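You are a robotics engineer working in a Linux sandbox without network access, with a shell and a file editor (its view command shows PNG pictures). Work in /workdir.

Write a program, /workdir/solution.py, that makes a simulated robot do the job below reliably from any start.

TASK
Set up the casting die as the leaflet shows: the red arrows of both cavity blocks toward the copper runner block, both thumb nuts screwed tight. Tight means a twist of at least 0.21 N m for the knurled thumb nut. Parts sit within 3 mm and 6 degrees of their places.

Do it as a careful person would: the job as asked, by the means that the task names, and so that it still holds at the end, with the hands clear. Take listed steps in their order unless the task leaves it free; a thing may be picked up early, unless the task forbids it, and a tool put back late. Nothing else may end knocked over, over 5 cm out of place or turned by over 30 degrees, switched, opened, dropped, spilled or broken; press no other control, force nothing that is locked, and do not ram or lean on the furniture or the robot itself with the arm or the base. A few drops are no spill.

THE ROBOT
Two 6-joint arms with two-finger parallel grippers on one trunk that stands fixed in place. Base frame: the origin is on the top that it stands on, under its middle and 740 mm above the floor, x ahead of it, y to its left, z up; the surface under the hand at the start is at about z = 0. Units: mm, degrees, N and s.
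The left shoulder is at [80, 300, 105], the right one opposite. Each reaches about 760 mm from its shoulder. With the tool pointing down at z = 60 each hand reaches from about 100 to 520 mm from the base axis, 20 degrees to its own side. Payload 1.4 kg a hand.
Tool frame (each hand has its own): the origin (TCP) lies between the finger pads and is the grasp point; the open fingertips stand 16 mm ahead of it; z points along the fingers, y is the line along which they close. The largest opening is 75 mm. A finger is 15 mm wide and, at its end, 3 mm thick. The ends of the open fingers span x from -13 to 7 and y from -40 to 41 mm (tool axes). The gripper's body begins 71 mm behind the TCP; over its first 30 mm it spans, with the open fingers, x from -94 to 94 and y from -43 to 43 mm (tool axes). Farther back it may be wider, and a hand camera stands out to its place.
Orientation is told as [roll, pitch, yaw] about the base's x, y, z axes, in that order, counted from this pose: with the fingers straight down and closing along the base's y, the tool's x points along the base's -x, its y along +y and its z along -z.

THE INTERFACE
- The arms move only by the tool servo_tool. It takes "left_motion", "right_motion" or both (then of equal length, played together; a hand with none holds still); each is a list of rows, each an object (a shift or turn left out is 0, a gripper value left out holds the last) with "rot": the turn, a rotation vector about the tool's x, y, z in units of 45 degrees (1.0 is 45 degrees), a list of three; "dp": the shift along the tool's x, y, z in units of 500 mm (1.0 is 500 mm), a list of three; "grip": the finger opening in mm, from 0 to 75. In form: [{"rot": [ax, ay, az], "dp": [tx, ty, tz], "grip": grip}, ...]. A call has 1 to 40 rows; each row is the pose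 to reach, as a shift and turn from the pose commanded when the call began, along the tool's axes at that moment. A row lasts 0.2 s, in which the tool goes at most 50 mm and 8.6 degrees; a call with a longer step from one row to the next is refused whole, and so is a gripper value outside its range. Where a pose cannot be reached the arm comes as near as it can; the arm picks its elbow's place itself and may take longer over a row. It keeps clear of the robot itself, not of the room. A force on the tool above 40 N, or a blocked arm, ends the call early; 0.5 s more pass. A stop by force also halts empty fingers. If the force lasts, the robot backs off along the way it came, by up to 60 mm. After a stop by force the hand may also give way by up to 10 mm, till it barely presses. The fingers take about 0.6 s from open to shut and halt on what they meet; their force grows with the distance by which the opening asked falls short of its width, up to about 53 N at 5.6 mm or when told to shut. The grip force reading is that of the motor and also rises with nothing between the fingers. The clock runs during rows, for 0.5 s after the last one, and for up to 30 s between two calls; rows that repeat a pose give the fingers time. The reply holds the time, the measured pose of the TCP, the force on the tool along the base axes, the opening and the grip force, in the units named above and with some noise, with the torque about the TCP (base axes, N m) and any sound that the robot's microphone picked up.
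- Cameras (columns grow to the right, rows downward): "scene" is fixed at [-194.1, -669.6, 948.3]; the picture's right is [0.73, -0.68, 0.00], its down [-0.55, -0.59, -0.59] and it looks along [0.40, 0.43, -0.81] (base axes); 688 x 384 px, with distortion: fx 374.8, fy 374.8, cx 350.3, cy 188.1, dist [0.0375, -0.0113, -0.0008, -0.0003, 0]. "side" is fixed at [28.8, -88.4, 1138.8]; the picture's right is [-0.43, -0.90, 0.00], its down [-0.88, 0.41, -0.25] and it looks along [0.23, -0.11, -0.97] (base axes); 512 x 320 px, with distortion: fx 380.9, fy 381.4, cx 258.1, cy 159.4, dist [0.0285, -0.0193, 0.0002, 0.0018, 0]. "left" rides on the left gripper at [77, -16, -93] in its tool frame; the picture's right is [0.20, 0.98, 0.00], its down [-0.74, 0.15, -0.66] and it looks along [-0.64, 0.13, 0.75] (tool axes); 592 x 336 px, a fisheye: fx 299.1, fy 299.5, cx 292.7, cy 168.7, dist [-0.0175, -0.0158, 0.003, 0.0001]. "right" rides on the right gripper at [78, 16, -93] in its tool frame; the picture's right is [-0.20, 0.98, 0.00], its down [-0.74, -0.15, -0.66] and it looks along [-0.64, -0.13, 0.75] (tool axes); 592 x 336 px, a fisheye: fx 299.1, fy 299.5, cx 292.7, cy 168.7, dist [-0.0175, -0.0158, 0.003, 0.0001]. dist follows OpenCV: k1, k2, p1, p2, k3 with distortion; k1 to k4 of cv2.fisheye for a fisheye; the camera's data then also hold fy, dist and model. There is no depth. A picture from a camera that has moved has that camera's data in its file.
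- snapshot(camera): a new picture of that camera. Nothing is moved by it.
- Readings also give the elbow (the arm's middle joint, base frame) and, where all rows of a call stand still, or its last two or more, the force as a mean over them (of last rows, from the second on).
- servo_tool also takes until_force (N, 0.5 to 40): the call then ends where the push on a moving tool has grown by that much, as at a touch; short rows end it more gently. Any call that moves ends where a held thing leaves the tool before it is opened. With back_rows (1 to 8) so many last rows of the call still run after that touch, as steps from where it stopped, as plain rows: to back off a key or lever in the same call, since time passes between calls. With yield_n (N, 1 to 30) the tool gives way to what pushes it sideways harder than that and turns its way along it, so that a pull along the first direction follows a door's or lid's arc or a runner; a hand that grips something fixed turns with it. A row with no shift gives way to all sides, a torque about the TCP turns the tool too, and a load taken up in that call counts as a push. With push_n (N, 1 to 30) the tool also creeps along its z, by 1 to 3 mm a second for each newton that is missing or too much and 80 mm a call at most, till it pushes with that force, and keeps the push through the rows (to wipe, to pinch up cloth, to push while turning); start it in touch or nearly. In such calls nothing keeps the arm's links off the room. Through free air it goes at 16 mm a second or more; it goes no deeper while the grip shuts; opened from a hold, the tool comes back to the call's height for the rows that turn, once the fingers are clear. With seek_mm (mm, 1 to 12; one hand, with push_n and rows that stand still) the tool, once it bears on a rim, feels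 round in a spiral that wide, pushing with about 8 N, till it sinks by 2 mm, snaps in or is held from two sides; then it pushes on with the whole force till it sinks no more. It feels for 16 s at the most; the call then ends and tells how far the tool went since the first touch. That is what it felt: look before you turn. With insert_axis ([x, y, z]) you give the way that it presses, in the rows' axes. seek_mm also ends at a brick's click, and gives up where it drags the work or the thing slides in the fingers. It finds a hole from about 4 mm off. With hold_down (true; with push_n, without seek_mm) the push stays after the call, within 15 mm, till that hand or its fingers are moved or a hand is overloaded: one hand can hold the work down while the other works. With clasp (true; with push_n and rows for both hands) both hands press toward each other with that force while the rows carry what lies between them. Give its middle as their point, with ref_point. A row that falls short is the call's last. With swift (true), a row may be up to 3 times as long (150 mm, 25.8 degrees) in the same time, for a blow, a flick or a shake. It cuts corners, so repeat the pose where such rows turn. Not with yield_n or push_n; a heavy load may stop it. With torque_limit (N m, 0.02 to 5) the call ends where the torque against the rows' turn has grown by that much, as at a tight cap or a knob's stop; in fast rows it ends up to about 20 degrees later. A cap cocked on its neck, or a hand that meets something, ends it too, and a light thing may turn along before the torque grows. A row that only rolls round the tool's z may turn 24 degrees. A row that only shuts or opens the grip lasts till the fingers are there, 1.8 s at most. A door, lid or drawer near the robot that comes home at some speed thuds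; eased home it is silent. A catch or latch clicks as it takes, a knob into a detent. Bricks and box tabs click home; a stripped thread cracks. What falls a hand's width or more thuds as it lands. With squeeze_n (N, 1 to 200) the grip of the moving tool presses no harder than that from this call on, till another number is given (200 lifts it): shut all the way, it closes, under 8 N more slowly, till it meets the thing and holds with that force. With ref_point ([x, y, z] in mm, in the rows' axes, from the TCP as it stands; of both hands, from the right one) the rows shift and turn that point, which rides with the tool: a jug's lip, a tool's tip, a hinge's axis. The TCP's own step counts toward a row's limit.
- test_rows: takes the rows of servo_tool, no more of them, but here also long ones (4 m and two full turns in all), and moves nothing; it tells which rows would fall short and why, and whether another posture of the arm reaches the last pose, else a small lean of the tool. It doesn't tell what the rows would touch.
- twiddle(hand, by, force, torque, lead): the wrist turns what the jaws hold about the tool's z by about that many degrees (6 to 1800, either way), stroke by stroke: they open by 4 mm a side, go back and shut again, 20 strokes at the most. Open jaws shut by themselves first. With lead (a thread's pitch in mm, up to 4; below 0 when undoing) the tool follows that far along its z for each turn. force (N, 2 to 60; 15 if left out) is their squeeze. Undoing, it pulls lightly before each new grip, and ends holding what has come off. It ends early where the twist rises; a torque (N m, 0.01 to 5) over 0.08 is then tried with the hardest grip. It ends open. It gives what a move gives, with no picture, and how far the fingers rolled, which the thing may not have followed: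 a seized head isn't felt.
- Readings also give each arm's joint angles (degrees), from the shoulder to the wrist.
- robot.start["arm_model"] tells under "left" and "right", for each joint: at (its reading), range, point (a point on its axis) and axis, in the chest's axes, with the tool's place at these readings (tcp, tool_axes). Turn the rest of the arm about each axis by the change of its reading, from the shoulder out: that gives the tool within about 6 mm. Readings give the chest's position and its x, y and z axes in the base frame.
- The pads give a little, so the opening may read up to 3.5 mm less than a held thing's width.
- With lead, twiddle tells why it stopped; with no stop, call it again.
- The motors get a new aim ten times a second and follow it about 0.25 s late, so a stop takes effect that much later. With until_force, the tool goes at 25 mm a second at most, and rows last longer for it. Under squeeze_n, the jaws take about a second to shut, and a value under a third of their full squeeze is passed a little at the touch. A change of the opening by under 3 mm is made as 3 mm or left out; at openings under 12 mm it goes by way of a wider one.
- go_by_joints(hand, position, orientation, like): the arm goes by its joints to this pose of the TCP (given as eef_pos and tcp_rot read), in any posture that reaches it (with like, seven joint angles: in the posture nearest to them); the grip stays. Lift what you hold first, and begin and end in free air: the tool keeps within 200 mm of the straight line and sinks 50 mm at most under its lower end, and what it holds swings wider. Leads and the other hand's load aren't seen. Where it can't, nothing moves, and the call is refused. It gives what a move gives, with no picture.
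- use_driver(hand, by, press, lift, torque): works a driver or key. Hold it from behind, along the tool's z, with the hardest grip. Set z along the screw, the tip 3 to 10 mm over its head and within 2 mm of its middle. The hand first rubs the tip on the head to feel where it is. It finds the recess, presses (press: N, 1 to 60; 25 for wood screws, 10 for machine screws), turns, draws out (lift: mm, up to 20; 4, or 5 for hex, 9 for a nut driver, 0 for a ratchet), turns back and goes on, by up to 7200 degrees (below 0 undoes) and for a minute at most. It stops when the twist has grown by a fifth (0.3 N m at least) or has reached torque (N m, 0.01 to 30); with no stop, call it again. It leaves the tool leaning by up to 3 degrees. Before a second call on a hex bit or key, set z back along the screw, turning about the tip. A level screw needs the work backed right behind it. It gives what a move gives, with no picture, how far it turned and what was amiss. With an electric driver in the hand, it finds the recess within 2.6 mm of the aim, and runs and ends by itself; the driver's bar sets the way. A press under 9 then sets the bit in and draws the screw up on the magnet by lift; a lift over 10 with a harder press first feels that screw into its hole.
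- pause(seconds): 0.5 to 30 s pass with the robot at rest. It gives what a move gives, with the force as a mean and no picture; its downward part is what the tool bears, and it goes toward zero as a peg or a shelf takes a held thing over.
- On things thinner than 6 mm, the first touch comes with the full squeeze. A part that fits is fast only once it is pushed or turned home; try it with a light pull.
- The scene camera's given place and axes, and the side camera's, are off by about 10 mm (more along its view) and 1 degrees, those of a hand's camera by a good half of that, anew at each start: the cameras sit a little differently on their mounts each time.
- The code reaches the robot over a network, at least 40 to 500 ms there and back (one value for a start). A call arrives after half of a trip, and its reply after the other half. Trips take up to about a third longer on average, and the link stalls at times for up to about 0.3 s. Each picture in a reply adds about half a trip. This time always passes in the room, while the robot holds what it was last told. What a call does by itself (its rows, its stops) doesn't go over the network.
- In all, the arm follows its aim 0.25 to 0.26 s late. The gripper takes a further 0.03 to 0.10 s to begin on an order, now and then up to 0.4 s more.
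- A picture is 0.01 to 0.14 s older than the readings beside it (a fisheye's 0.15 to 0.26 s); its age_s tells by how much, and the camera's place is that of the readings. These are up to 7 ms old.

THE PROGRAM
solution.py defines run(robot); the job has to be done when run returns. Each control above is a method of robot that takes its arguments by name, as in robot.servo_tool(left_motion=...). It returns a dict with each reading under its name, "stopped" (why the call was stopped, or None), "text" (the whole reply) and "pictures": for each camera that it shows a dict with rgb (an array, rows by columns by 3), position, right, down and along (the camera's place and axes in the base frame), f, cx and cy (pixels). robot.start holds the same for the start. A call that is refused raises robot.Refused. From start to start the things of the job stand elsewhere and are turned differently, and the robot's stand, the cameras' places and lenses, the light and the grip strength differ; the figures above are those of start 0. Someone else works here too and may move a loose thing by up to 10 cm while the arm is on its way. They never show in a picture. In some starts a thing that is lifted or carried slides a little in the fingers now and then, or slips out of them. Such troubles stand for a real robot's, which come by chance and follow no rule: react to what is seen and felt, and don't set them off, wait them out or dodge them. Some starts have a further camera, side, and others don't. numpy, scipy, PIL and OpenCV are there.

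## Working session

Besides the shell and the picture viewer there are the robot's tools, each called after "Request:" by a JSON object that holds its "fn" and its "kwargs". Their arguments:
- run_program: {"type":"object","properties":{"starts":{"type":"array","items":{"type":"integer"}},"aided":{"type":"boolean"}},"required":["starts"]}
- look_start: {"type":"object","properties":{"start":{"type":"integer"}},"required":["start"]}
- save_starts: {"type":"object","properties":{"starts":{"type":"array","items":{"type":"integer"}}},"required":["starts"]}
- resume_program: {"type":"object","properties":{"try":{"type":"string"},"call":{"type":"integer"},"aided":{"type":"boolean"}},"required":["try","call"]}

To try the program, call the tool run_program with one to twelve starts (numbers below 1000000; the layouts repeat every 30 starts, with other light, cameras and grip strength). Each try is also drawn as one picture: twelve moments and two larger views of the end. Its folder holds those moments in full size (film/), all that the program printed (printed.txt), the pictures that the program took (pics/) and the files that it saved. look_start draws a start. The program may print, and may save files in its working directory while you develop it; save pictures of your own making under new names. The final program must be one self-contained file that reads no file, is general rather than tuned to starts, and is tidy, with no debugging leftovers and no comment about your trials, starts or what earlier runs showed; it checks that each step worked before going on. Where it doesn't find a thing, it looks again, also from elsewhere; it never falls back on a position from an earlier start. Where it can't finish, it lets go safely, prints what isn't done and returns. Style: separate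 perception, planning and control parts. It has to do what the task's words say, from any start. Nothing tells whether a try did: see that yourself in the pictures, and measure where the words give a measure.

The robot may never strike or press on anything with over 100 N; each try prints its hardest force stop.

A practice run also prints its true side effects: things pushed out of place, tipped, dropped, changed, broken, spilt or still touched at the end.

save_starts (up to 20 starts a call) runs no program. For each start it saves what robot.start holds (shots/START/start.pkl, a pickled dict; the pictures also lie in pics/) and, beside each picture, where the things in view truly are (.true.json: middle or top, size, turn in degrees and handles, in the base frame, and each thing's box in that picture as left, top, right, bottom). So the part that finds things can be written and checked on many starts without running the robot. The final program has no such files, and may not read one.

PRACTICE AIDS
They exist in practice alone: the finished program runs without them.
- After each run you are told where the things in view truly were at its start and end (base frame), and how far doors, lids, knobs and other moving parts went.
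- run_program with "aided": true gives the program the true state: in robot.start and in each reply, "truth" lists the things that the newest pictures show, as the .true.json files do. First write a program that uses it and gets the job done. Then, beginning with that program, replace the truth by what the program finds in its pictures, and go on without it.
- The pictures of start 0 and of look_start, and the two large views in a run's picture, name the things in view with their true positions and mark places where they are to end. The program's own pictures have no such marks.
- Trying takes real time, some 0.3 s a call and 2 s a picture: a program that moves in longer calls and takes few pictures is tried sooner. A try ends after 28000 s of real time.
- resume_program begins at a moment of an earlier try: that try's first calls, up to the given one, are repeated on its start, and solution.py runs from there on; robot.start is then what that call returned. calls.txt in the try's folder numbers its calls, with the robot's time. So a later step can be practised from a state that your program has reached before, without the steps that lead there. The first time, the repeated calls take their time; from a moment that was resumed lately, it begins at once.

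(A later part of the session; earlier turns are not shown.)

```bash
cd /workdir && cat src/22_* src/24_* src/26_*
```

```text
# ======================================================================================
# Models: the parts and the hand
# ======================================================================================


class Shape:
    """Edges to match in pictures, and convex solids that hide edges and stand in the way."""

    def __init__(self):
        self.points, self.tangents = np.zeros((0, 3)), np.zeros((0, 3))
        self.flanks = np.zeros((0, 5))
        self.solids, self.pieces = [], []
        self.corners = np.zeros((0, 3))

    def line(self, start, end, spacing=2.5):
        start, end = np.array(start, float), np.array(end, float)
        count = max(2, round(length(end - start) / spacing))
        points = start + np.outer((np.arange(count) + 0.5) / count, end - start)
        self.points = np.vstack([self.points, points])
        self.tangents = np.vstack([self.tangents, np.tile((end - start) / length(end - start), (count, 1))])

    def loop(self, corners, spacing=2.5):
        for start, end in zip(corners, corners[1:] + corners[:1]):
            self.line(start, end, spacing)

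    def rectangle(self, x0, x1, half_width, z, spacing=2.5):
        self.loop([(x0, -half_width, z), (x1, -half_width, z), (x1, half_width, z), (x0, half_width, z)], spacing)

    def circle(self, radius, z, x=0.0, y=0.0):
        angles = np.linspace(0, 2 * np.pi, max(12, round(radius * 2.5)), endpoint=False)
        cos, sin, zero = np.cos(angles), np.sin(angles), np.zeros(len(angles))
        self.points = np.vstack([self.points, np.column_stack([x + radius * cos, y + radius * sin, zero + z])])
        self.tangents = np.vstack([self.tangents, np.column_stack([-sin, cos, zero])])

    def solid(self, corners):
        self.solids.append(np.unique(ConvexHull(corners).equations.round(5), axis=0))
        self.pieces.append(np.array(corners, float))
        self.corners = np.vstack([self.corners, corners])

    def box(self, x0, x1, y0, y1, z0, z1):
        self.solid(list(itertools.product((x0, x1), (y0, y1), (z0, z1))))

    def block(self, half_length, half_width, height, spacing=2.5):
        """The twelve edges of a block."""
        self.rectangle(-half_length, half_length, half_width, height, spacing)
        self.rectangle(-half_length, half_length, half_width, 0, spacing * 1.5)
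        for x, y in itertools.product((-half_length, half_length), (-half_width, half_width)):
            self.line((x, y, 0), (x, y, height), spacing)

    def frame(self, half_length, half_width, slot_length, slot_width, z0, z1):
        """The four solid walls round a slot."""
        for side in (1, -1):
            self.box(side * slot_length, side * half_length, -half_width, half_width, z0, z1)
            self.box(-half_length, half_length, side * slot_width, side * half_width, z0, z1)

    def drum(self, radius, z0, z1, x=0.0, y=0.0, top_radius=None):
        """A solid of revolution, whose outline in a picture depends on where it is seen from."""
        top_radius = top_radius or radius
        count = max(2, round((z1 - z0) / 3))
        for share in (np.arange(count) + 0.5) / count:
            flank = (x, y, z0 + (z1 - z0) * share, radius + (top_radius - radius) * share,
                     (top_radius - radius) / (z1 - z0))
            self.flanks = np.vstack([self.flanks, flank])
        self.solid([(*(r * heading(angle) + (x, y)), z)
                    for angle in range(0, 360, 24) for r, z in ((radius, z0), (top_radius, z1))])

    def edges(self, eye):
        """Points and directions of the edges and outlines that are in sight from `eye`."""
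        x, y, z, radius, slope = self.flanks.T
        toward = np.arctan2(eye[1] - y, eye[0] - x)
        aside = np.arccos(np.clip((radius + slope * (eye[2] - z)) / np.hypot(eye[0] - x, eye[1] - y), -1, 1))
        points, tangents = [self.points], [self.tangents]
        for angle in (toward + aside, toward - aside):
            cos, sin = np.cos(angle), np.sin(angle)
            points.append(np.column_stack([x + radius * cos, y + radius * sin, z]))
            tangents.append(np.column_stack([slope * cos, slope * sin, np.ones(len(z))]))
        points, tangents = np.vstack(points), np.vstack(tangents)
        seen = ~self.hides(points, eye)
        return points[seen], tangents[seen]

    def hides(self, points, eye, grown=-0.15):
        hidden = np.zeros(len(points), bool)
        for planes in self.solids:
            outside = points @ planes[:, :3].T + planes[:, 3] - grown
            rate = (eye - points) @ planes[:, :3].T
            crossing = -outside / np.where(np.abs(rate) < 1e-9, 1e-9, rate)
            enters = np.where(rate < 0, crossing, 0).max(axis=1).clip(0)
            leaves = np.where(rate >= 0, crossing, 1).min(axis=1).clip(None, 1)
            hidden |= enters < leaves
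        return hidden

    def distance(self, points):
        """A lower bound of each point's distance from the solids; below 0 inside."""
        return np.min([(points @ planes[:, :3].T + planes[:, 3]).max(axis=1) for planes in self.solids], axis=0)

    @cached_property
    def probes(self):
        """Points spread over the solids' surfaces."""
        points = [self.corners]
        for corners in self.pieces:
            for a, b in {tuple(sorted(pair)) for face in ConvexHull(corners).simplices
                         for pair in itertools.combinations(face, 2)}:
                points.append(np.linspace(corners[a], corners[b], 2 + int(length(corners[a] - corners[b]) / 9)))
        points = np.vstack(points)
        return points[np.unique(np.round(points / 5), axis=0, return_index=True)[1]]

    @cached_property
    def bounds(self):
        return self.corners.min(axis=0), self.corners.max(axis=0)

    def nearest(self, points, limit):
        """The least distance of these points from the solids, or `limit` if that is less."""
        near = points[np.all((points > self.bounds[0] - limit) & (points < self.bounds[1] + limit), axis=1)]
        return min(limit, self.distance(near).min()) if len(near) else limit


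STUD_X, STUD_TOP, PILLAR_X = 97.0, 90.0, 120.0
STAND_HOLES, STAND_FLOOR = (-85.0, -35.0, 35.0, 85.0), 4.0


def bolster_shape():
    shape = Shape()
    shape.block(135, 45, 22, spacing=5)
    shape.rectangle(-84.85, 84.85, 25.4, 22, spacing=4)
    shape.rectangle(-14.45, 14.45, 25.4, 10, spacing=5)
    shape.frame(135, 45, 84.85, 25.4, 0, 22)
    shape.box(-135, 135, -45, 45, 0, 10)
    for side in (1, -1):
        shape.rectangle(side * 14.45, side * 84.85, 25.4, 16, spacing=5)
        shape.box(side * 14.45, side * 84.85, -45, 45, 0, 16)
        shape.circle(5.3, 22, x=side * PILLAR_X)
        shape.drum(3.9, 22, STUD_TOP - 1, x=side * STUD_X)
    return shape


def stand_shape():
    shape = Shape()
    shape.block(110, 26, 22, spacing=5)
    shape.box(-110, 110, -26, 26, 0, 22)
    return shape


def plate_shape():
    shape = Shape()
    shape.block(132, 26, 12, spacing=5)
    shape.box(-132, 132, -26, 26, 0, 12)
    shape.circle(8.2, 12)
    for side in (1, -1):
        shape.circle(5.3, 12, x=side * PILLAR_X)
        shape.circle(4.8, 12, x=side * STUD_X)
    return shape


def copper_shape():
    shape = Shape()
    shape.block(14, 25, 38)
    shape.circle(4.6, 38)
    shape.box(-14, 14, -25, 25, 0, 38)
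    return shape


ARROW_SPOTS = np.array([[28.0, 16.5, 20.0], [28.0, -16.5, 20.0]])


def cavity_shape():
    shape = Shape()
    shape.block(34.9, 24.7, 20)
    shape.rectangle(-19, 19, 8, 17.8)
    shape.frame(34.9, 24.7, 19, 8, 0, 17.8)
    shape.frame(34.9, 24.7, 25, 16, 0, 20)
    shape.box(-34.9, 34.9, -24.7, 24.7, 0, 12)
    return shape


def core_shape():
    shape = Shape()
    shape.rectangle(-18.7, 18.7, 7.7, 0)
    shape.rectangle(-18.7, 18.7, 7.7, 17.5)
    shape.rectangle(-17.2, 17.2, 6.2, 19)
    for x, y in itertools.product((-18.7, 18.7), (-7.7, 7.7)):
        shape.line((x, y, 0), (x, y, 17.5))
    shape.solid([(sx * x, sy * y, z) for sx in (1, -1) for sy in (1, -1)
                 for x, y, z in ((18.7, 7.7, 0), (18.7, 7.7, 17.5), (17.2, 6.2, 19))])
    return shape


def cover_shape():
    shape = Shape()
    shape.block(34.55, 24.9, 12)
    shape.rectangle(-19.2, 19.2, 8.2, 12)
    shape.rectangle(-19.2, 19.2, 8.2, 0)
    shape.frame(34.55, 24.9, 19.2, 8.2, 0, 12)
    return shape


def turned_shape(steps, bore):
    """A round part from its steps (radius, foot, top, radius at the top) and the radius of its mouth."""
    shape = Shape()
    for radius, z0, z1, top_radius in steps:
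        shape.drum(radius, z0, z1, top_radius=top_radius)
    for radius, z in {(r, z) for r0, z0, z1, r1 in steps for r, z in ((r0, z0), (r1, z1))}:
        shape.circle(radius, z)
    if bore:
        shape.circle(bore, steps[-1][2])
    return shape


OPEN, FINGERTIP = 75.0, 15.7
FINGER_BACK = np.array([[6.67, 2.88, 15.36], [6.81, 7.55, -11.87], [6.91, 25.95, -56.09]])
FINGER_PAD = np.array([[6.58, 0.05, 15.75], [-4.35, -0.04, 15.6], [-17.18, 0.02, 1.8], [-72.06, 3.55, -59.98]])


def finger_shape(gap, eye):
    """The two fingers in the tool's frame, with the edges of their outlines as seen from `eye`."""
    shape = Shape()
    for side in (1, -1):
        back, pad = ((points + (0, gap / 2, 0)) * (1, side, 1) for points in (FINGER_BACK, FINGER_PAD))
        outline = [*back[::-1], *(pad if side * eye[1] < gap / 2 - 4 else pad[:1])]
        for start, end in zip(outline, outline[1:]):
            shape.line(start + (end - start) * 0.05, end - (end - start) * 0.05, spacing=4)
        for corners in ([(6.7, 3, FINGERTIP), (-4.4, 3, FINGERTIP), (6.8, 7.6, -12), (-30, 7.6, -12)],
                        [(6.8, 7.6, -12), (-30, 7.6, -12), (7, 27, -55), (7, 27, -70), (-80, 27, -70)]):
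            corners = np.vstack([corners, np.array(corners) * (1, 0, 1)])
            shape.solid((corners + (0, gap / 2, 0)) * (1, side, 1))
    shape.box(-94, 20, -70, 70, -101, -68)
    return shape


@lru_cache
def hand_shape(gap):
    """The fingers, the gripper's body and its camera."""
    shape = Shape()
    for corners in finger_shape(gap, (0, 0, 0)).pieces[:-1]:
        shape.solid(corners)
    shape.box(-94, 20, -50, 50, -140, -71)
    shape.box(20, 98, -43, 43, -140, -71)
    return shape


def trunk_shape(feet):
    """The robot's mast and the feet of its arms."""
    shape = Shape()
    shape.drum(50, 0, 330)
    for x, y, _ in feet:
        shape.box(x - 36, x + 36, y - 100, y + 100, 0, 6)
        shape.drum(36, 0, 120, x, y)
    return shape
@dataclass(eq=False)
class Kind:
    """A sort of thing on the bench. Its frame is at the middle of its foot, x along the die."""
    name: str
    shape: Shape
    count: int
    colour: str
    size: tuple
    period: float                # the turn about z after which it looks the same; 0 if it is round
    weight: float = 0.0
    grip_height: float = 0.0     # where the pads take it, above its foot
    bite: float = 0.0            # how far the fingertips reach past that point
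    closings: tuple = (0,)       # the turns of the hand in which it can be taken; 0 closes along its y
    rests: tuple = ((0, 0),)     # the tilts about y and x in which it may lie
    least_support: float = 0.5   # the share of its edges that a picture has to bear out

    @property
    def round(self):
        return self.period == 0

    @property
    def middle(self):
        return np.array([0, 0, self.size[2] / 2])

    def equivalents(self, pose):
        """The poses that look the same as this one."""
        return [pose @ turn(z=angle) for angle in np.arange(0, 360, self.period or 15)]

    def resting(self, rest, x, y, yaw, floor=0.0):
        """Its pose when it lies in one of its rests (tilts about y and x), its middle over x, y."""
        attitude = turn(z=yaw) @ turn(y=rest[0]) @ turn(x=rest[1]) @ shift(*-self.middle)
        return shift(x, y, floor - apply(attitude, self.shape.corners)[:, 2].min()) @ attitude


BOLSTER = Kind("bolster", bolster_shape(), 1, "grey", (270, 90, 22), 180)
STAND = Kind("pin stand", stand_shape(), 1, "brown", (220, 52, 22), 180)
PLATE = Kind("clamp plate", plate_shape(), 1, "blue", (264, 52, 12), 180, 5.0, 7.5, 4.5)
COPPER = Kind("copper runner block", copper_shape(), 1, "copper", (28, 50, 38), 180, 5.0, 29, 9, (0, 90))
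CAVITY = Kind("cavity block", cavity_shape(), 2, "pale", (69.8, 49.4, 20), 360, 5.2, 14.5, 5, (0, 180))
CORE = Kind("slot core", core_shape(), 2, "brass", (37.4, 15.4, 19), 180, 0.9, 13.5, 4, (0, 90))
COVER = Kind("cover block", cover_shape(), 2, "dark", (69.1, 49.8, 12), 180, 2.6, 7.5, 4)
PILLAR = Kind("guide pillar", turned_shape([(5, 0, 61, 5)], 0), 2, "pale", (10, 10, 62), 0, 0.4, 52, 8,
              least_support=0.33)
BUSH = Kind("sprue bush", turned_shape([(7, 0, 12, 7), (13.9, 12, 24, 13.9)], 9.5), 1, "brass",
            (27.8, 27.8, 24), 0, 0.5, 18.5, 3.5, rests=((0, 0), (90, 0), (60, 0)))
CONE = Kind("pouring cone", turned_shape([(8.3, 0, 12, 8.3), (20.7, 20.7, 36, 20.7)], 17.2), 1, "pale",
            (41.4, 41.4, 36), 0, 0.5, 29, 7, rests=((0, 0), (90, 0), (59, 0)))
WASHER = Kind("thick washer", turned_shape([(9.2, 0, 12, 9.2)], 4.6), 2, "pale", (18.4, 18.4, 12), 0, 0.2, 7.5, 4)
NUT = Kind("thumb nut", turned_shape([(9, 0, 4.4, 9), (14.5, 4.4, 14, 14.5)], 4.6), 2, "brass",
           (29, 29, 14), 0, 0.5, 9, 5.5)

LANDMARKS = (BOLSTER, PLATE, STAND)
LOOSE = (COPPER, CAVITY, CORE, COVER, BUSH, CONE, WASHER, NUT)
# ======================================================================================
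# Models: the die
# ======================================================================================


@dataclass
class Stage:
    """A moment of fitting a part, told in the frame of its seat."""
    place: tuple
    lean: tuple = (0, 0)         # how far its sides toward x and y are lowered, in degrees
    push: tuple = (0, 0, 0)
    stay: int = 0

    @property
    def pose(self):
        return shift(*self.place) @ turn(-self.lean[1], self.lean[0])

    def mapped(self, matrix):
        return Stage((*matrix @ self.place[:2], self.place[2]), matrix @ self.lean,
                     (*matrix @ self.push[:2], self.push[2]), self.stay)


def entry(height, lean, slide, back=2.0):
    """The fits are close and have no lead-in. So the part comes down leaning and a little short of its
    place, its low edge dips in, and it is slid on till the walls have lined it up."""
    return [Stage((*-back * np.sign(slide), height - 1), lean, (0, 0, -1.5)),
            Stage((0, 0, height - 2), lean, (*slide, -2.5), 6)]


def upright(height, slide=(0, 0)):
    return [Stage((0, 0, height), (0, 0), (*slide, -2.5), 2)]


HOME = [Stage((0, 0, 0), (0, 0), (0, 0, -5), 4)]
EITHER_SIDE = [np.diag([1, y]) for y in (1, -1)]
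ANY_CORNER = [np.diag([x, y]) for x in (1, -1) for y in (1, -1)]
ANY_WAY = [turn(z=angle)[:2, :2] for angle in range(0, 360, 45)]


@dataclass(eq=False)
class Seat:
    """A part's place on the bolster. Its x points toward the middle of the die."""
    kind: Kind
    x: float
    z: float
    lane: list                   # points that lead down to just over the die
    stages: list
    variants: list               # the mirrorings and turns in which the stages can be played
    body: object = None

    @property
    def pose(self):
        return flat(self.x, 0, 180 if self.x > 0 else 0, self.z)


def leaflet():
    """The steps of the leaflet after the bolster, each with the seats that it fills."""
    def pair(kind, x, *more):
        return [Seat(kind, x, *more), Seat(kind, -x, *more)]

    against_copper = [Stage((0, -2, 11), (0, 5), (1, 0, 0), 2), Stage((0, -2, 5), (0, 5), (1, 0, -1.5)),
                      Stage((0, 0, 4), (0, 5), (0.7, 2, -2.5), 6)]
    onto_stud = entry(30, (-12, 0), (1.2, 0), 1.3) + upright(24, (0.5, 0))
    return [
        [Seat(COPPER, 0, 10, [(0, 0, 40), (0, 0, 22)],
              entry(12, (8, 5), (0.5, 2)) + entry(6, (8, 1), (2, 0.5), 1.0) + upright(1, (1, 0)) + HOME, ANY_CORNER)],
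        pair(CAVITY, 49.5, 16, [(14, 0, 56), (-4, 0, 44), (-4, 0, 17)], against_copper + upright(1) + HOME, EITHER_SIDE),
        pair(CORE, 49.5, 28, [(0, 0, 38), (0, 0, 18)],
             entry(5.8, (4, 10), (1.3, 1.3), 1.5) + upright(1, (0.5, 0.5)) + HOME, ANY_CORNER),
        pair(COVER, 49.5, 36, [(9, 0, 34), (0, 0, 22)], [Stage((-0.5, 0, 9), (-3.5, 0), (0, 0, -2), 4)] + HOME, EITHER_SIDE[:1]),
        pair(PILLAR, PILLAR_X, 4, [(-10, 0, 42), (0, 0, 27)],
             entry(18, (12, 0), (1.2, 0), 1.5) + upright(13, (0.5, 0)) + HOME, ANY_WAY),
        [Seat(PLATE, 0, 48, [(0, 0, 62), (0, 0, 52)],
              entry(42, (0, -9), (0, 2), 1.5) + upright(34, (0, 0.7)) + upright(15) + HOME, EITHER_SIDE)],
        [Seat(BUSH, 0, 48, [(0, 0, 45), (0, 0, 21)], entry(12, (8, 0), (1, 0), 1.0) + upright(6) + HOME, ANY_WAY)],
        [Seat(CONE, 0, 60, [(0, 0, 42), (0, 0, 21)], entry(12, (8, 0), (1, 0), 1.0) + upright(6) + HOME, ANY_WAY)],
        pair(WASHER, STUD_X, 60, [(0, 0, 50), (0, 0, 39)], onto_stud + HOME, ANY_WAY),
        pair(NUT, STUD_X, 72, [(0, 0, 38), (0, 0, 27)], upright(16), ANY_WAY[:1]),
    ]
```

```bash
cd /workdir && cat src/30_* src/32_* src/34_*
```

```text
# ======================================================================================
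# Perception: pictures
# ======================================================================================


class Picture:
    """A picture of a hand's fisheye camera, with the arm's posture when it was taken."""

    def __init__(self, data, side, posture, gap):
        self.side, self.posture, self.gap = side, posture, gap
        self.focal, self.centre = np.array([data["f"], data["fy"]]), np.array([data["cx"], data["cy"]])
        self.lens = data["dist"]
        self.rgb = data["rgb"].astype(np.float32)
        self.height, self.width = self.rgb.shape[:2]
        self.light = (self.rgb / 255) ** 2.2
        self.tone = cv2.GaussianBlur(np.sqrt(self.rgb + 10) * 20, (0, 0), 0.6)
        self.rim = np.ones((self.height, self.width), np.uint8)
        cv2.circle(self.rim, tuple(self.centre.astype(int).tolist()), 298, 0, -1)
        self.rim[:3] = self.rim[-3:] = self.rim[:, :3] = self.rim[:, -3:] = 1
        self.blind = self.rim > 0

    def bend(self, angle):
        square = np.minimum(angle * angle, 2.2)
        return 1 + square * (self.lens[0] + square * (self.lens[1] + square * (self.lens[2] + square * self.lens[3])))

    def project(self, points):
        aside = np.hypot(points[..., 0], points[..., 1]) + 1e-9
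        angle = np.arctan2(aside, points[..., 2])
        return points[..., :2] * (angle * self.bend(angle) / aside)[..., None] * self.focal + self.centre

    def rays(self, pixels):
        offsets = (np.asarray(pixels, float) - self.centre) / self.focal
        angle = bent = np.linalg.norm(offsets, axis=-1) + 1e-9
        for _ in range(6):
            angle = bent / self.bend(angle)
        return np.concatenate([offsets * (np.sin(angle) / bent)[..., None], np.cos(angle)[..., None]], axis=-1)

    def sample(self, image, pixels, method=cv2.INTER_LINEAR):
        return cv2.remap(image, pixels.astype(np.float32), None, method, borderMode=cv2.BORDER_REPLICATE)

    def lookup(self, image, pixels):
        columns, rows = np.moveaxis(np.round(pixels).astype(int), -1, 0)
        return image[rows.clip(0, self.height - 1), columns.clip(0, self.width - 1)]

    def shows(self, pixels):
        return ~self.lookup(self.blind, pixels)

    def silhouette(self, shape, view):
        """The pixels that a shape covers."""
        mask = np.zeros_like(self.rim)
        for corners in shape.pieces:
            points = apply(view, corners)
            rays = points[:, :2] / np.maximum(points[:, 2:], 5)
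            outline = points[ConvexHull(rays).vertices]
            shares = np.linspace(0, 1, 8, endpoint=False)[None, :, None]
            outline = outline[:, None] * (1 - shares) + np.roll(outline, -1, axis=0)[:, None] * shares
            cv2.fillPoly(mask, [np.round(self.project(outline.reshape(-1, 3)) * 8).astype(np.int32)], 1, shift=3)
        return mask

    def colours(self, grey):
        """Masks of the colours, told against the bench's wood; `grey` marks pixels known to be grey."""
        red, green, blue = np.moveaxis(np.log(cv2.GaussianBlur(self.rgb, (0, 0), 0.8) + 6), -1, 0)
        warmth, tint = red - blue, green - (red + blue) / 2
        neutral = np.median(warmth[grey])
        wood = ~self.blind & (np.abs(warmth - neutral - 0.35) < 0.17) & (green > 4.3)
        if wood.sum() < 500:
            wood = ~self.blind
        warmth, tint, light = (channel - np.median(channel[wood]) for channel in (warmth, tint, green))
        cool, warm = warmth < -0.15, warmth > 0.22
        grey = cool & (warmth > -0.8)
        masks = {
            "wood": ~cool & ~warm & (np.abs(tint) < 0.04) & (light > -0.9) & (light < 0.45),
            "blue": warmth < -0.8,
            "grey": grey,
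            "pale": grey & (light > -0.55),
            "dark": (cool | (light < -1.0)) & ~warm & (light < -0.3) & (warmth > -0.95),
            "brown": ~cool & (tint < -0.04) & (light < -0.3) & (warmth < 0.45),
            "copper": warm & (tint < 0.1 * warmth),
            "brass": warm & (tint > 0.1 * warmth),
            "red": (tint < -0.12) & (warmth > 0),
        }
        glint = (self.rgb[..., 0] > 225) & (light > 0.3)
        for metal in ("brass", "copper"):
            masks[metal] = grown_into(masks[metal], glint | (~cool & (tint > 0.04) & (metal == "brass")))
        return {name: mask & ~self.blind for name, mask in masks.items()}


def grown_into(mask, more):
    """The mask with those patches of `more` that touch it."""
    _, labels = cv2.connectedComponents(cv2.dilate((mask | more).astype(np.uint8), np.ones((3, 3))))
    return np.isin(labels, np.unique(labels[mask])) & (cv2.morphologyEx(
        (mask | more).astype(np.uint8), cv2.MORPH_CLOSE, np.ones((3, 3))) > 0)
# ======================================================================================
# Perception: matching a shape to a picture's edges
# ======================================================================================


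@dataclass
class Match:
    """A shape's pose in the camera's frame, and how well the picture bears it out."""
    view: np.ndarray
    information: np.ndarray
    pull: np.ndarray
    support: float
    seen: float
    count: int


class Edges:
    """The edges of a shape that a picture shows, and how they move with the shape's pose."""

    def __init__(self, picture, shape, view, blockers):
        self.picture = picture
        points, tangents = shape.edges(inverse(view)[:3, 3])
        total = len(points)
        seen = picture.shows(picture.project(apply(view, points)))
        for other, other_view in blockers:
            if seen.any():
                relative = apply(inverse(other_view) @ view, points[seen])
                seen[seen] = ~other.hides(relative, inverse(other_view)[:3, 3], grown=-0.3)
        points, tangents = points[seen], tangents[seen]
        self.count, self.seen = len(points), len(points) / max(total, 1)
        self.pixels = picture.project(apply(view, points))
        slopes = np.stack([picture.project(apply(view, points + step)) - self.pixels for step in np.eye(3) * 0.1], 2) * 10
        along = np.einsum("nij,nj->ni", slopes, tangents)
        stretch = np.linalg.norm(along, axis=1) + 1e-9
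        self.along = along / stretch[:, None]
        self.across = self.along[:, ::-1] * (1, -1)
        gradient = np.einsum("ni,nij->nj", self.across, slopes)
        self.jacobian = np.hstack([gradient, np.cross(points, gradient) * RAD])
        self.tolerance = np.hypot(0.62, 0.22 * np.linalg.norm(gradient, axis=1))
        self.worth = np.clip(stretch * 2.5 / 4, 0, 1)

    def profiles(self, image, steps, offsets=0.0):
        across = (np.reshape(offsets, (-1, 1)) + steps)[..., None] * self.across[:, None]
        return sum(self.picture.sample(image, (self.pixels + k * self.along)[:, None] + across, cv2.INTER_CUBIC)
                   for k in (-1, 0, 1)) / 3

    def strengths(self, reach):
        """How much each place across each edge looks like an edge, in half pixels."""
        steps = np.arange(-np.ceil(reach) - 1, np.ceil(reach) + 1.25, 0.5)
        profile = self.profiles(self.picture.tone, steps)
        contrast = np.linalg.norm(profile[:, 2:] - profile[:, :-2], axis=2) / 3 ** 0.5
        peaks = (contrast[:, 1:-1] >= contrast[:, 2:]) & (contrast[:, 1:-1] > contrast[:, :-2])
        return steps[2:-2], np.where(peaks, contrast[:, 1:-1] ** 2 / (contrast[:, 1:-1] ** 2 + 6.0 ** 2), 0)

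    def nearest(self, reach):
        """The offset and the strength of the likeliest edge; it is centred in linear light."""
        steps, strengths = self.strengths(reach)
        best = (strengths * np.exp(-0.5 * (steps / (0.6 * reach)) ** 2)).argmax(axis=1)
        offsets, fine = steps[best], np.arange(-2.5, 2.75, 0.5)
        profile = self.profiles(self.picture.light, fine, offsets)
        rise = profile[:, 2:] - profile[:, :-2]
        rise = np.maximum((rise * rise[:, 4:5]).sum(axis=2), 0) ** 2
        centre = np.zeros(self.count)
        for _ in range(3):
            weights = rise * np.exp(-0.5 * ((fine[1:-1] - centre[:, None]) / 1.3) ** 2)
            centre = weights @ fine[1:-1] / (weights.sum(axis=1) + 1e-20)
        return offsets + centre, strengths[np.arange(self.count), best]

    def spread(self, covariance):
        """How many pixels the edges may be off."""
        return np.sqrt(np.percentile(np.einsum("ni,ij,nj->n", self.jacobian, covariance, self.jacobian), 90))

    def search(self, covariance, most=24.0):
        """The twist that lays the most edges on edges, by narrowing down a cloud of guesses."""
        random = np.random.default_rng(0)
        reach = min(most, 3 * self.spread(covariance) + 2)
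        steps, strengths = self.strengths(reach)
        root, stiffness = np.linalg.cholesky(covariance), np.linalg.inv(covariance)
        guesses = random.normal(size=(1200, 6)) @ root.T
        for tolerance in np.geomspace(max(reach / 5, 1.0), 0.7, 5):
            near = np.exp(-0.5 * ((steps[:, None] - steps) / tolerance) ** 2)
            scores = np.pad((strengths[:, :, None] * near.astype(np.float32)).max(axis=1), ((0, 0), (1, 1)))
            places = np.round((guesses @ self.jacobian.T - steps[0]) * 2 + 1).astype(int).clip(0, len(steps) + 1)
            merit = scores[np.arange(self.count), places] @ self.worth / self.worth.sum()
            merit -= 0.004 * np.einsum("ni,ij,nj->n", guesses, stiffness, guesses)
            best = guesses[np.argsort(-merit)[:50]]
            scatter = np.linalg.cholesky(0.5 * np.cov(best.T) + 1e-4 * covariance)
            guesses = np.vstack([best, np.repeat(best, 15, axis=0) + random.normal(size=(750, 6)) @ scatter.T])
        return best[0]


def match_shape(picture, shape, expected, covariance, blockers=(), start=None, within=None):
    """Fits a shape that is expected at a pose in the camera's frame; None if too little of it shows.

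    With `start` no search is needed; `within` says that the outline is right to so many pixels.
    """
    covariance = covariance + np.eye(6) * 1e-4
    view = expected if start is None else start
    edges = Edges(picture, shape, view, blockers)
    if edges.count < 12:
        return None
    stiffness = np.linalg.inv(covariance)
    doubt = covariance
    if within:
        doubt = np.linalg.inv(stiffness + edges.jacobian.T @ edges.jacobian / edges.count / within ** 2)
    if start is None and edges.spread(doubt) > 0.9:
        view = view @ from_twist(edges.search(doubt))
    for reach in (3.0, 2.0, 2.0):
        edges = Edges(picture, shape, view, blockers)
        if edges.count < 12:
            return None
        offsets, strengths = edges.nearest(reach)
        prior, step = to_twist(inverse(view) @ expected), np.zeros(6)
        for _ in range(4):
            misfit = offsets - edges.jacobian @ step
            weights = edges.worth * strengths / (1 + (misfit / (reach / 4)) ** 2) ** 2
            weights = weights / edges.tolerance ** 2 / (1 + weights.sum() / 150)
            information = edges.jacobian.T @ (edges.jacobian * weights[:, None])
            pull = edges.jacobian.T @ (weights * offsets)
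            step = np.linalg.solve(information + stiffness, pull + stiffness @ prior)
        view = view @ from_twist(step)
    support = (strengths * np.exp(-0.5 * (misfit / edges.tolerance) ** 2)) @ edges.worth / edges.worth.sum()
    return Match(view, information, pull - information @ step, support, edges.seen, edges.count)
# ======================================================================================
# Perception: the filter
# ======================================================================================

SIDES = ("left", "right")
FRICTION_LAG = np.array([0.35, 0.95, 1.0, 0.6, 0.65, 0.6])

# What keeps an arm's true pose from its readings: (mean, standard deviation) of six numbers each.
ARM_ERRORS = {
    "offset": (0, [2, 1, 1, 2, 2, 2.5]),
    "base": (0, [2, 2, 3, 0.7, 0.7, 1]),
    "mount": (0, [3.5, 3.5, 8, 0.4, 0.4, 0.4]),
    "backlash": ([-0.13, -0.02, 0, -0.03, -0.16, -0.25], [0.04, 0.02, 0.02, 0.04, 0.05, 0.08]),
    "sag": ([0, 0.8, 0.5, 4, 4, 4], [0.01, 0.5, 0.5, 2, 2, 2]),
    "play": (0, [0.06, 0.03, 0.03, 0.07, 0.09, 0.13]),
}
MODEL_DOUBT = np.diag(np.square([0.15, 0.15, 0.2, 0.2, 0.2, 0.1]))
ON_BENCH = np.array([10, 10, 0.1, 0.1, 0.1, 6])
IN_STAND = np.array([0.7, 0.7, 0.3, 1.2, 1.2, 0.1])


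def doubt_about(kind, pose, deviation, axes=None):
    """The covariance of a pose that may shift along and turn about given axes through the thing's middle."""
    frame = np.eye(4) if axes is None else axes.copy()
    frame[:3, 3] = apply(pose, kind.middle)
    spread = adjoint(inverse(pose) @ frame) * deviation
    return spread @ spread.T


class Body:
    """A thing whose pose is followed. It rests on the bench (no parent), on a body or in a hand (a side)."""

    def __init__(self, kind, slot):
        self.kind, self.slot = kind, slot
        self.parent, self.origin = None, np.eye(4)
        self.fitted = False
        self.arrow_votes = 0


class World:
    """A Kalman filter over the errors of both arms and the poses of all bodies."""

    def __init__(self, chains, mounts):
        self.chains, self.mounts = chains, mounts
        self.mean, self.covariance = np.zeros(0), np.zeros((0, 0))
        self.errors = {side: {name: self.allot(*prior) for name, prior in ARM_ERRORS.items()} for side in SIDES}
        self.trunk = trunk_shape([chain.foot for chain in chains.values()])
        self.postures = {}
        self.bodies = []
        self.fingers = {side: Body(None, self.allot(0, 0.3)) for side in SIDES}
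        for side, fingers in self.fingers.items():
            fingers.parent = side

    def allot(self, mean, deviation):
        slot = slice(len(self.mean), len(self.mean) + 6)
        self.mean, self.covariance = np.pad(self.mean, (0, 6)), np.pad(self.covariance, (0, 6))
        self.reset(slot, mean, np.diag(np.ones(6) * np.square(deviation)))
        return slot

    def reset(self, slot, mean, covariance):
        self.mean[slot] = mean
        self.covariance[slot] = self.covariance[:, slot] = 0
        self.covariance[slot, slot] = covariance

    def add(self, kind, pose, parent=None, deviation=ON_BENCH):
        body = Body(kind, self.allot(0, 1))
        self.bodies.append(body)
        self.put(body, pose, parent, deviation)
        return body

    def put(self, body, pose, parent=None, deviation=ON_BENCH, axes=None):
        """Starts a body afresh at a pose in the base frame; `deviation` is along the base's axes or `axes`."""
        body.parent, body.origin = parent, inverse(self.frame(parent)[0]) @ pose
        self.reset(body.slot, 0, doubt_about(body.kind, pose, deviation, axes))

    def shake(self, body, deviation):
        """Allows that a body has moved a little."""
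        self.covariance[body.slot, body.slot] += doubt_about(body.kind, self.pose(body), deviation)

    def flip(self, body):
        """Turns a body's frame half round about its z."""
        change = np.eye(len(self.mean))
        change[body.slot, body.slot] = adjoint(turn(z=180))
        body.origin = body.origin @ turn(z=180)
        self.mean, self.covariance = change @ self.mean, change @ self.covariance @ change.T

    def of_kind(self, kind):
        return [body for body in self.bodies if body.kind is kind]

    def set_posture(self, side, joints, lag):
        """Tells where an arm is now. The play in its joints is partly kept over a short move."""
        if side in self.postures:
            kept = np.exp(-np.abs(joints - self.postures[side][0]) / 1.5)
            slot, scale = self.errors[side]["play"], np.ones(len(self.mean))
            scale[slot] = kept
            self.mean *= scale
            self.covariance *= np.outer(scale, scale)
            self.covariance[slot, slot] += np.diag((1 - kept ** 2) * np.square(ARM_ERRORS["play"][1]))
        self.postures[side] = (np.array(joints), np.clip(lag / FRICTION_LAG, -1, 1))

    def true_forward(self, side, joints, lag=0.0):
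        """The tool's true pose at these readings, and the twists of the joints."""
        return self.tool_at(side, joints, lag)[:2]

    def solve(self, side, target, seed=None, margin=3.0):
        """The readings at which the tool truly is at `target`, or None."""
        chain = self.chains[side]
        if seed is None:
            seed = chain.solve(target, margin=-12) if chain.radius(target[:3, 3]) < 720 else None
        return None if seed is None else chain.solve(target, seed, lambda joints: self.true_forward(side, joints), margin)

    def tool_at(self, side, joints, lag):
        chain, errors = self.chains[side], {name: self.mean[slot] for name, slot in self.errors[side].items()}
        pose, twists = chain.forward(joints)
        x, y, _ = apply(pose, (-30, 0, -90))
        levers = -(twists[2] / RAD + twists[3] * y - twists[4] * x) / 1000
        pose, twists = chain.forward(joints + errors["offset"] + errors["backlash"] * lag + errors["sag"] * levers
                                     + errors["play"])
        base = shift(*chain.foot) @ from_twist(errors["base"]) @ shift(*-chain.foot)
        return base @ pose, adjoint(base) @ twists, levers

    def frame(self, owner):
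        """The pose of the bench, a hand or a body, and its twists for a change of each number in the filter."""
        slopes = np.zeros((6, len(self.mean)))
        if owner is None:
            return np.eye(4), slopes
        if owner in SIDES:
            (joints, lag), slots = self.postures[owner], self.errors[owner]
            pose, twists, levers = self.tool_at(owner, joints, lag)
            slopes[:, slots["offset"]] = slopes[:, slots["play"]] = twists
            slopes[:, slots["backlash"]], slopes[:, slots["sag"]] = twists * lag, twists * levers
            slopes[:, slots["base"]] = adjoint(shift(*self.chains[owner].foot))
            return pose, slopes
        pose, slopes = self.frame(owner.parent)
        return self.chained(pose @ owner.origin, slopes, owner.slot)

    def chained(self, pose, slopes, slot):
        moved = pose @ from_twist(self.mean[slot])
        pivot = pose.copy()
        pivot[:3, 3] = moved[:3, 3]
        slopes[:, slot] = adjoint(pivot)
        return moved, slopes

    def pose(self, owner):
        return self.frame(owner)[0]

    def camera(self, side):
        pose, slopes = self.frame(side)
        return self.chained(pose @ self.mounts[side], slopes, self.errors[side]["mount"])

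    def view(self, side, body):
        """A body's pose in a camera's frame, and its slopes in the body's own frame."""
        (camera, camera_slopes), (pose, slopes) = self.camera(side), self.frame(body)
        return inverse(camera) @ pose, adjoint(inverse(pose)) @ (slopes - camera_slopes)

    def expect(self, side, body):
        view, slopes = self.view(side, body)
        return view, slopes @ self.covariance @ slopes.T

    def expect_at(self, side, kind, pose):
        """Like `expect`, for a thing that is not followed yet."""
        camera, slopes = self.camera(side)
        slopes = adjoint(inverse(pose)) @ slopes
        return inverse(camera) @ pose, slopes @ self.covariance @ slopes.T + doubt_about(kind, pose, ON_BENCH)

    def make_room_for(self, side, body, match):
        """Puts a match that is surprising down to more play in the joints; False if that can't explain it."""
        view, slopes = self.view(side, body)
        urge, slot = match.pull + match.information @ to_twist(inverse(view) @ match.view), self.errors[side]["play"]
        for factor in (0, 2, 4, 7):
            more = np.diag(np.square(factor * np.array(ARM_ERRORS["play"][1])))
            covariance = slopes @ self.covariance @ slopes.T + slopes[:, slot] @ more @ slopes[:, slot].T + MODEL_DOUBT
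            spread = match.information + match.information @ covariance @ match.information
            if urge @ np.linalg.solve(spread + 1e-3 * np.eye(6), urge) < (16 if factor < 7 else 30):
                self.covariance[slot, slot] += more
                return True
        return False

    def absorb(self, side, body, match):
        """Takes a match in, as an iterated Kalman step, unless it is too surprising."""
        if not self.make_room_for(side, body, match):
            return False
        before = self.mean.copy()
        for _ in range(3):
            view, slopes = self.view(side, body)
            shared = self.covariance @ slopes.T
            gain = shared @ np.linalg.inv(np.eye(6) + match.information @ slopes @ shared)
            misfit = to_twist(inverse(match.view) @ view) + slopes @ (before - self.mean)
            self.mean = before + gain @ (match.pull - match.information @ misfit)
        self.covariance -= gain @ match.information @ shared.T
        self.covariance = (self.covariance + self.covariance.T) / 2
        return True

    def loosen(self, factor):
        """Forgets some of what was learnt, so that new pictures count for more."""
        self.covariance *= factor
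```

```bash
cd /workdir && cat src/36_* src/38_* src/39_*
```

```text
# ======================================================================================
# Perception: finding things that are not followed yet
# ======================================================================================


@dataclass
class Sighting:
    kind: Kind
    rest: tuple
    pose: np.ndarray
    score: float
    picture: Picture
    match: Match

    @property
    def middle(self):
        return apply(self.pose, self.kind.middle)


def on_level(camera, rays, z):
    """Where rays given in the camera's frame meet a level plane."""
    rays = rays @ camera[:3, :3].T
    return camera[:2, 3] + rays[..., :2] * ((z - camera[2, 3]) / np.minimum(rays[..., 2], -0.05))[..., None]


def patches(mask, least=25):
    """The outlines of a mask's connected patches."""
    mask = cv2.morphologyEx(mask.astype(np.uint8), cv2.MORPH_CLOSE, np.ones((3, 3)))
    contours, _ = cv2.findContours(cv2.morphologyEx(mask, cv2.MORPH_OPEN, np.ones((2, 2))),
                                   cv2.RETR_EXTERNAL, cv2.CHAIN_APPROX_NONE)
    return [contour for contour in contours if cv2.contourArea(contour) >= least]


def shadow_of(kind, pose, eye, level):
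    """The outline that a thing throws on a level plane as seen from `eye`."""
    corners = apply(pose, kind.shape.corners[kind.shape.corners[:, 2] <= kind.size[2] + 0.1])
    points = eye[:2] + (corners[:, :2] - eye[:2]) * ((level - eye[2]) / (corners[:, 2:] - eye[2]))
    return cv2.convexHull(points.astype(np.float32))[:, 0]


def place_outline(picture, camera, colours, patch, kind, rest, floor):
    """Slides and turns a thing's outline over a patch of its colour: the best pose and its score, or None."""
    eye, level = camera[:3, 3], floor + kind.size[2] / 2
    border = on_level(camera, picture.rays(patch[:, 0]), level)
    middle = (border.min(axis=0) + border.max(axis=0)) / 2
    area = cv2.contourArea(shadow_of(kind, kind.resting(rest, *middle, 0, floor), eye, level))
    if length(middle - eye[:2]) > 2.2 * (eye[2] - level) or not 0.3 < cv2.contourArea(border.astype(np.float32)) / area < 3.5:
        return None

    cell = area ** 0.5 / 18
    reach = int((length(kind.size) * 0.5 + kind.size[2] * 0.6) / cell) + 4
    low, high = border.min(axis=0) - reach * cell, border.max(axis=0) + reach * cell
    grid = np.stack(np.meshgrid(*(np.arange(a, b, cell) for a, b in zip(low, high)), [level]), axis=-1)[:, :, 0]
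    pixels = picture.project(apply(inverse(camera), grid))
    filled = cv2.drawContours(colours[kind.colour].astype(np.uint8), [patch], 0, 1, -1) > 0
    inside = picture.sample(np.select([filled, colours["wood"], picture.blind], [1, -1, 0], -0.2).astype(np.float32), pixels)
    outside = picture.sample(np.select([filled, colours["wood"], picture.blind], [-1, 1, 0], 0.5).astype(np.float32), pixels)

    upright = rest == (0, 0)
    yaws = [0.0] if kind.round and upright else np.arange(0, 360 if kind.round else 180, 4 if kind in LANDMARKS else 12)
    best = (0.0, None)
    for yaw in yaws:
        outline = (shadow_of(kind, kind.resting(rest, *middle, yaw, floor), eye, level) - middle) / cell + reach
        core = cv2.fillConvexPoly(np.zeros((2 * reach + 1,) * 2, np.float32), (outline * 16 + 0.5).astype(np.int32), 1, shift=4)
        ring = cv2.dilate(core, np.ones((7, 7))) - core
        scores = (cv2.matchTemplate(inside, core / core.sum(), cv2.TM_CCORR)
                  + cv2.matchTemplate(outside, ring / max(ring.sum(), 1), cv2.TM_CCORR)) / 2
        _, score, _, place = cv2.minMaxLoc(scores)
        if score > best[0]:
            best = (score, kind.resting(rest, *(low + (np.array(place) + reach) * cell), yaw, floor))
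    return best if best[0] > 0.4 else None
# ======================================================================================
# Perception: keeping the world up to date
# ======================================================================================


def backed(sightings):
    """Each sighting with its score raised by the best two that agree with it from other pictures."""
    for sighting in sightings:
        others = sorted((other.score for other in sightings
                         if other.kind is sighting.kind and other.rest == sighting.rest and other.picture is not sighting.picture
                         and length(other.middle - sighting.middle) < 9), reverse=True)
        yield sighting, sighting.score + 0.25 * sum(others[:2])


class Eyes:
    """Reads pictures into the world."""

    def __init__(self, world):
        self.world = world

    def enter(self, picture):
        """Sets the world to the picture's posture and blinds the pixels that the fingers cover."""
        world, side = self.world, picture.side
        world.set_posture(side, *picture.posture)
        view = world.view(side, world.fingers[side])[0]
        fingers = picture.silhouette(finger_shape(picture.gap, inverse(view)[:3, 3]), view)
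        picture.blind = (cv2.dilate(fingers, np.ones((5, 5))) | picture.rim) > 0
        picture.grey = (cv2.erode(fingers, np.ones((9, 9))) > picture.rim)

    def find_fingers(self, picture):
        """Learns from the fingers' outlines how the camera sits on the hand."""
        world, side = self.world, picture.side
        world.set_posture(side, *picture.posture)
        picture.blind = picture.rim > 0
        picture.blind[285:] = True
        view, covariance = world.expect(side, world.fingers[side])
        shape = finger_shape(picture.gap, inverse(view)[:3, 3])
        shape.solids = []
        start = view
        for scale in (1.0, 0.2):
            start = start @ from_twist(Edges(picture, shape, start, ()).search(covariance * scale, 45))
        return match_shape(picture, shape, view, covariance, start=start)

    def blockers(self, picture, view, kind, body=None):
        """The followed bodies that may hide a part of a thing, with their poses in the camera's frame."""
        camera = inverse(self.world.camera(picture.side)[0])
        middle, found = apply(view, kind.middle), []
        for other in self.world.bodies:
            other_view = camera @ self.world.pose(other)
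            centre = apply(other_view, other.kind.middle)
            share = np.clip(centre @ middle / (middle @ middle), 0, 1)
            if other is not body and length(centre - share * middle) < (length(kind.size) + length(other.kind.size)) / 2:
                found.append((other.kind.shape, other_view))
        return found

    def match(self, picture, body):
        view, covariance = self.world.expect(picture.side, body)
        middle = apply(view, body.kind.middle)
        if middle[2] < 0.3 * length(middle) or length(middle) > 520:
            return None
        return match_shape(picture, body.kind.shape, view, covariance, self.blockers(picture, view, body.kind, body))

    def follow(self, picture, bodies):
        """Takes in where the picture shows these bodies; returns the good matches."""
        found = {}
        for body in bodies:
            match = self.match(picture, body)
            if match and match.support > body.kind.least_support and (match.seen > 0.3 or match.count > 40) \
                    and self.world.absorb(picture.side, body, match):
                found[body] = match
                if body.kind is CAVITY and not body.fitted and body.parent is None:
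                    self.read_arrows(picture, body)
        return found

    def sight(self, picture, kinds):
        """Everything in the picture that may be a thing of these kinds."""
        camera, colours = self.world.camera(picture.side)[0], picture.colours(picture.grey)
        sightings = []
        for kind in kinds:
            for patch, rest in itertools.product(patches(colours[kind.colour]), kind.rests):
                floor = self.floor_under(picture, camera, patch, kind)
                placed = place_outline(picture, camera, colours, patch, kind, rest, floor)
                if placed:
                    view, covariance = self.world.expect_at(picture.side, kind, placed[1])
                    match = match_shape(picture, kind.shape, view, covariance, within=4 if kind in LANDMARKS else 2)
                    if match:
                        sightings.append(Sighting(kind, rest, placed[1], placed[0] * match.support, picture, match))
        return sightings

    def floor_under(self, picture, camera, patch, kind):
        """The height of what a thing stands on: the bench, or the plate if that still lies there."""
        for plate in self.world.of_kind(PLATE):
            if kind in LOOSE and plate.parent is None:
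                z = PLATE.size[2] + kind.size[2] * 0.6
                spot = on_level(camera, picture.rays(patch[:, 0].mean(axis=0)), z)
                if np.all(np.abs(apply(inverse(self.world.pose(plate)), (*spot, z))[:2]) < np.array(PLATE.size[:2]) / 2):
                    return PLATE.size[2]
        return 0.0

    def take_landmarks(self, pictures):
        """Starts following the big things, best sightings first; they also reveal the arms' errors."""
        world, sightings = self.world, []
        for picture in pictures:
            self.enter(picture)
            sightings += self.sight(picture, LANDMARKS)
        for sighting in sorted(sightings, key=lambda sighting: -sighting.match.support * sighting.match.seen):
            if sighting.match.support > 0.58 and sighting.match.seen > 0.5:
                self.enter(sighting.picture)
                self.confirm((world.of_kind(sighting.kind) or [world.add(sighting.kind, sighting.pose)])[0], sighting)
        world.loosen(4)
        for picture in pictures:
            self.enter(picture)
            self.follow(picture, world.bodies)

    def confirm(self, body, sighting):
        """Takes a sighting in as one of this body, which may be followed half a turn round."""
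        match = sighting.match
        if not body.kind.round and abs(wrap(yaw_of(sighting.pose) - yaw_of(self.world.pose(body)))) > 90:
            flip = adjoint(turn(z=180))
            match = replace(match, view=match.view @ turn(z=180), information=flip.T @ match.information @ flip,
                            pull=flip.T @ match.pull)
        self.world.absorb(sighting.picture.side, body, match)

    def take_loose(self, pictures, kinds):
        """Adds the missing bodies of these kinds that the pictures show best."""
        world, sightings = self.world, []
        for picture in pictures:
            self.enter(picture)
            sightings += [sighting for sighting in self.sight(picture, kinds) if not self.on_robot(sighting.middle)]
        for sighting, backing in sorted(backed(sightings), key=lambda pair: -pair[1]):
            if backing > 0.42 and len(world.of_kind(sighting.kind)) < sighting.kind.count and self.vacant(sighting):
                self.enter(sighting.picture)
                self.confirm(world.add(sighting.kind, sighting.pose), sighting)

    def on_robot(self, point):
        return length(point[:2]) < 55 or any(chain.radius(point) < 55 for chain in self.world.chains.values())

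    def vacant(self, sighting, but=None):
        """Whether no followed body is where this thing was sighted."""
        for body in self.world.bodies:
            local = apply(inverse(self.world.pose(body)), sighting.middle)
            room = 0 if body.kind is PLATE else min(sighting.kind.size[:2]) * 0.3
            if body is not but and ConvexHull(body.kind.shape.corners[:, :2]).equations.dot((*local[:2], 1)).max() < room \
                    and local[2] < body.kind.size[2] + 2 + 3 * room:
                return False
        return True

    def take_pillars(self, pictures):
        """Looks into each hole of the stand for the pillars that are still missing."""
        world = self.world
        for stand in world.of_kind(STAND):
            spots = [world.pose(stand) @ shift(x, 0, STAND_FLOOR) for x in STAND_HOLES]
            supports = [[] for _ in spots]
            for picture in pictures:
                self.enter(picture)
                view, covariance = world.expect(picture.side, stand)
                for x, support in zip(STAND_HOLES, supports):
                    spot = shift(x, 0, STAND_FLOOR)
                    carry = adjoint(inverse(spot))
                    doubt = carry @ covariance @ carry.T + doubt_about(PILLAR, spot, IN_STAND)
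                    match = match_shape(picture, PILLAR.shape, view @ spot, doubt, [(STAND.shape, view)])
                    if match and match.seen > 0.5 and length(match.view[:3, 3]) < 420:
                        support.append(match.support)
            scores = [np.sum(support) / (len(support) + 0.3) for support in supports]
            for index in np.argsort(scores)[::-1]:
                taken = any(length((world.pose(body) - spots[index])[:3, 3]) < 20 for body in world.of_kind(PILLAR))
                if scores[index] > 0.24 and not taken and len(world.of_kind(PILLAR)) < PILLAR.count:
                    world.add(PILLAR, spots[index], stand, IN_STAND)

    def read_arrows(self, picture, body):
        """Votes on which end of a cavity block its red arrows are at, and turns its frame to them."""
        view = self.world.view(picture.side, body)[0]
        redness = cv2.GaussianBlur(np.log((picture.rgb[..., 0] + 6) / (picture.rgb[..., 1] + 6)), (0, 0), 1.0)
        top = CAVITY.shape.points * (0.8, 0.8, 0) + (0, 0, CAVITY.size[2])
        plain = np.median(picture.lookup(redness, picture.project(apply(view, top))))
        for end in (1, -1):
            pixels = picture.project(apply(view, ARROW_SPOTS * (end, 1, 1)))
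            red = (picture.lookup(redness, pixels) - plain > 0.15)[picture.shows(pixels)]
            body.arrow_votes += end * (2 * red.sum() - len(red))
        if body.arrow_votes < 0:
            self.world.flip(body)
            body.arrow_votes *= -1
class Bench:
    """A map of where the bench's wood shows, and of where something stands that is not followed."""

    CELL = 10.0

    def __init__(self):
        self.xs, self.ys = np.arange(-250, 850, self.CELL), np.arange(-1100, 1100, self.CELL)
        self.cells = np.stack(np.meshgrid(self.xs, self.ys, [0.0], indexing="ij"), axis=-1)[:, :, 0]
        self.wood = np.zeros(self.cells.shape[:2], bool)
        self.other, self.top = np.zeros_like(self.wood), np.zeros_like(self.wood)
        self.heights = np.zeros(self.wood.shape)
        self.ahead, self.right, self.left = 450.0, -420.0, 420.0

    def forget(self):
        self.wood[:] = self.other[:] = False

    def take(self, picture, world):
        camera = inverse(world.camera(picture.side)[0])
        covered = picture.blind.astype(np.uint8)
        for body in world.bodies:
            view = camera @ world.pose(body)
            if view[2, 3] > 0.3 * length(view[:3, 3]):
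                covered |= picture.silhouette(body.kind.shape, view)
        covered = cv2.dilate(covered, np.ones((7, 7))) > 0
        wood = cv2.medianBlur(picture.colours(picture.grey)["wood"].astype(np.uint8), 5) > 0
        points = apply(camera, self.cells)
        pixels = picture.project(points)
        seen = (np.linalg.norm(points, axis=2) < 620) & ~picture.lookup(covered, pixels)
        self.wood |= seen & picture.lookup(wood, pixels)
        self.other |= seen & ~picture.lookup(wood, pixels)
        self.top = cv2.morphologyEx(self.wood.astype(np.uint8), cv2.MORPH_OPEN, np.ones((3, 3))) > 0
        if self.top.any():
            x, y, _ = self.cells[self.top].T
            self.ahead = max(np.percentile(x, 99.5), 450)
            self.right, self.left = min(np.percentile(y, 0.3), -420), max(np.percentile(y, 99.7), 420)

    def find_clutter(self, world):
        """Gives what is neither wood nor followed a height; the wider it is, the higher it may be."""
        clutter = self.other & ~self.wood
        for foot, reach in [(chain.foot, (60, 125)) for chain in world.chains.values()] + [(np.zeros(3), (70, 70))]:
            clutter &= np.any(np.abs(self.cells - foot)[..., :2] > reach, axis=2)
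        clutter[self.xs < 100] = False
        clutter = cv2.morphologyEx(clutter.astype(np.uint8), cv2.MORPH_OPEN, np.ones((2, 2)))
        clutter = cv2.morphologyEx(clutter, cv2.MORPH_CLOSE, np.ones((4, 4))) * (clutter | ~self.top)
        depth = cv2.distanceTransform(clutter, cv2.DIST_L2, 3) * self.CELL
        self.heights = np.where(clutter, np.minimum(10 + 2.2 * depth, 330), 0)

    def index(self, points):
        return tuple(np.round((points[..., axis] - values[0]) / self.CELL).astype(int).clip(0, len(values) - 1)
                     for axis, values in enumerate((self.xs, self.ys)))

    def room(self, points):
        """How far points are from the walls behind and beside the bench, and from unknown things on it."""
        heights = self.heights[self.index(points)]
        over = np.where(heights > 0, points[:, 2] - heights, np.inf)
        return min(over.min(), self.ahead - points[:, 0].max() + 10, points[:, 1].min() - self.right + 10,
                   self.left - points[:, 1].max() + 10)

    def bare(self, radius):
        """The places round which the wood shows for so far."""
        wood = cv2.morphologyEx(self.wood.astype(np.uint8), cv2.MORPH_CLOSE, np.ones((2, 2)))
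        return self.cells[cv2.distanceTransform(wood, cv2.DIST_L2, 3) * self.CELL > radius]
```

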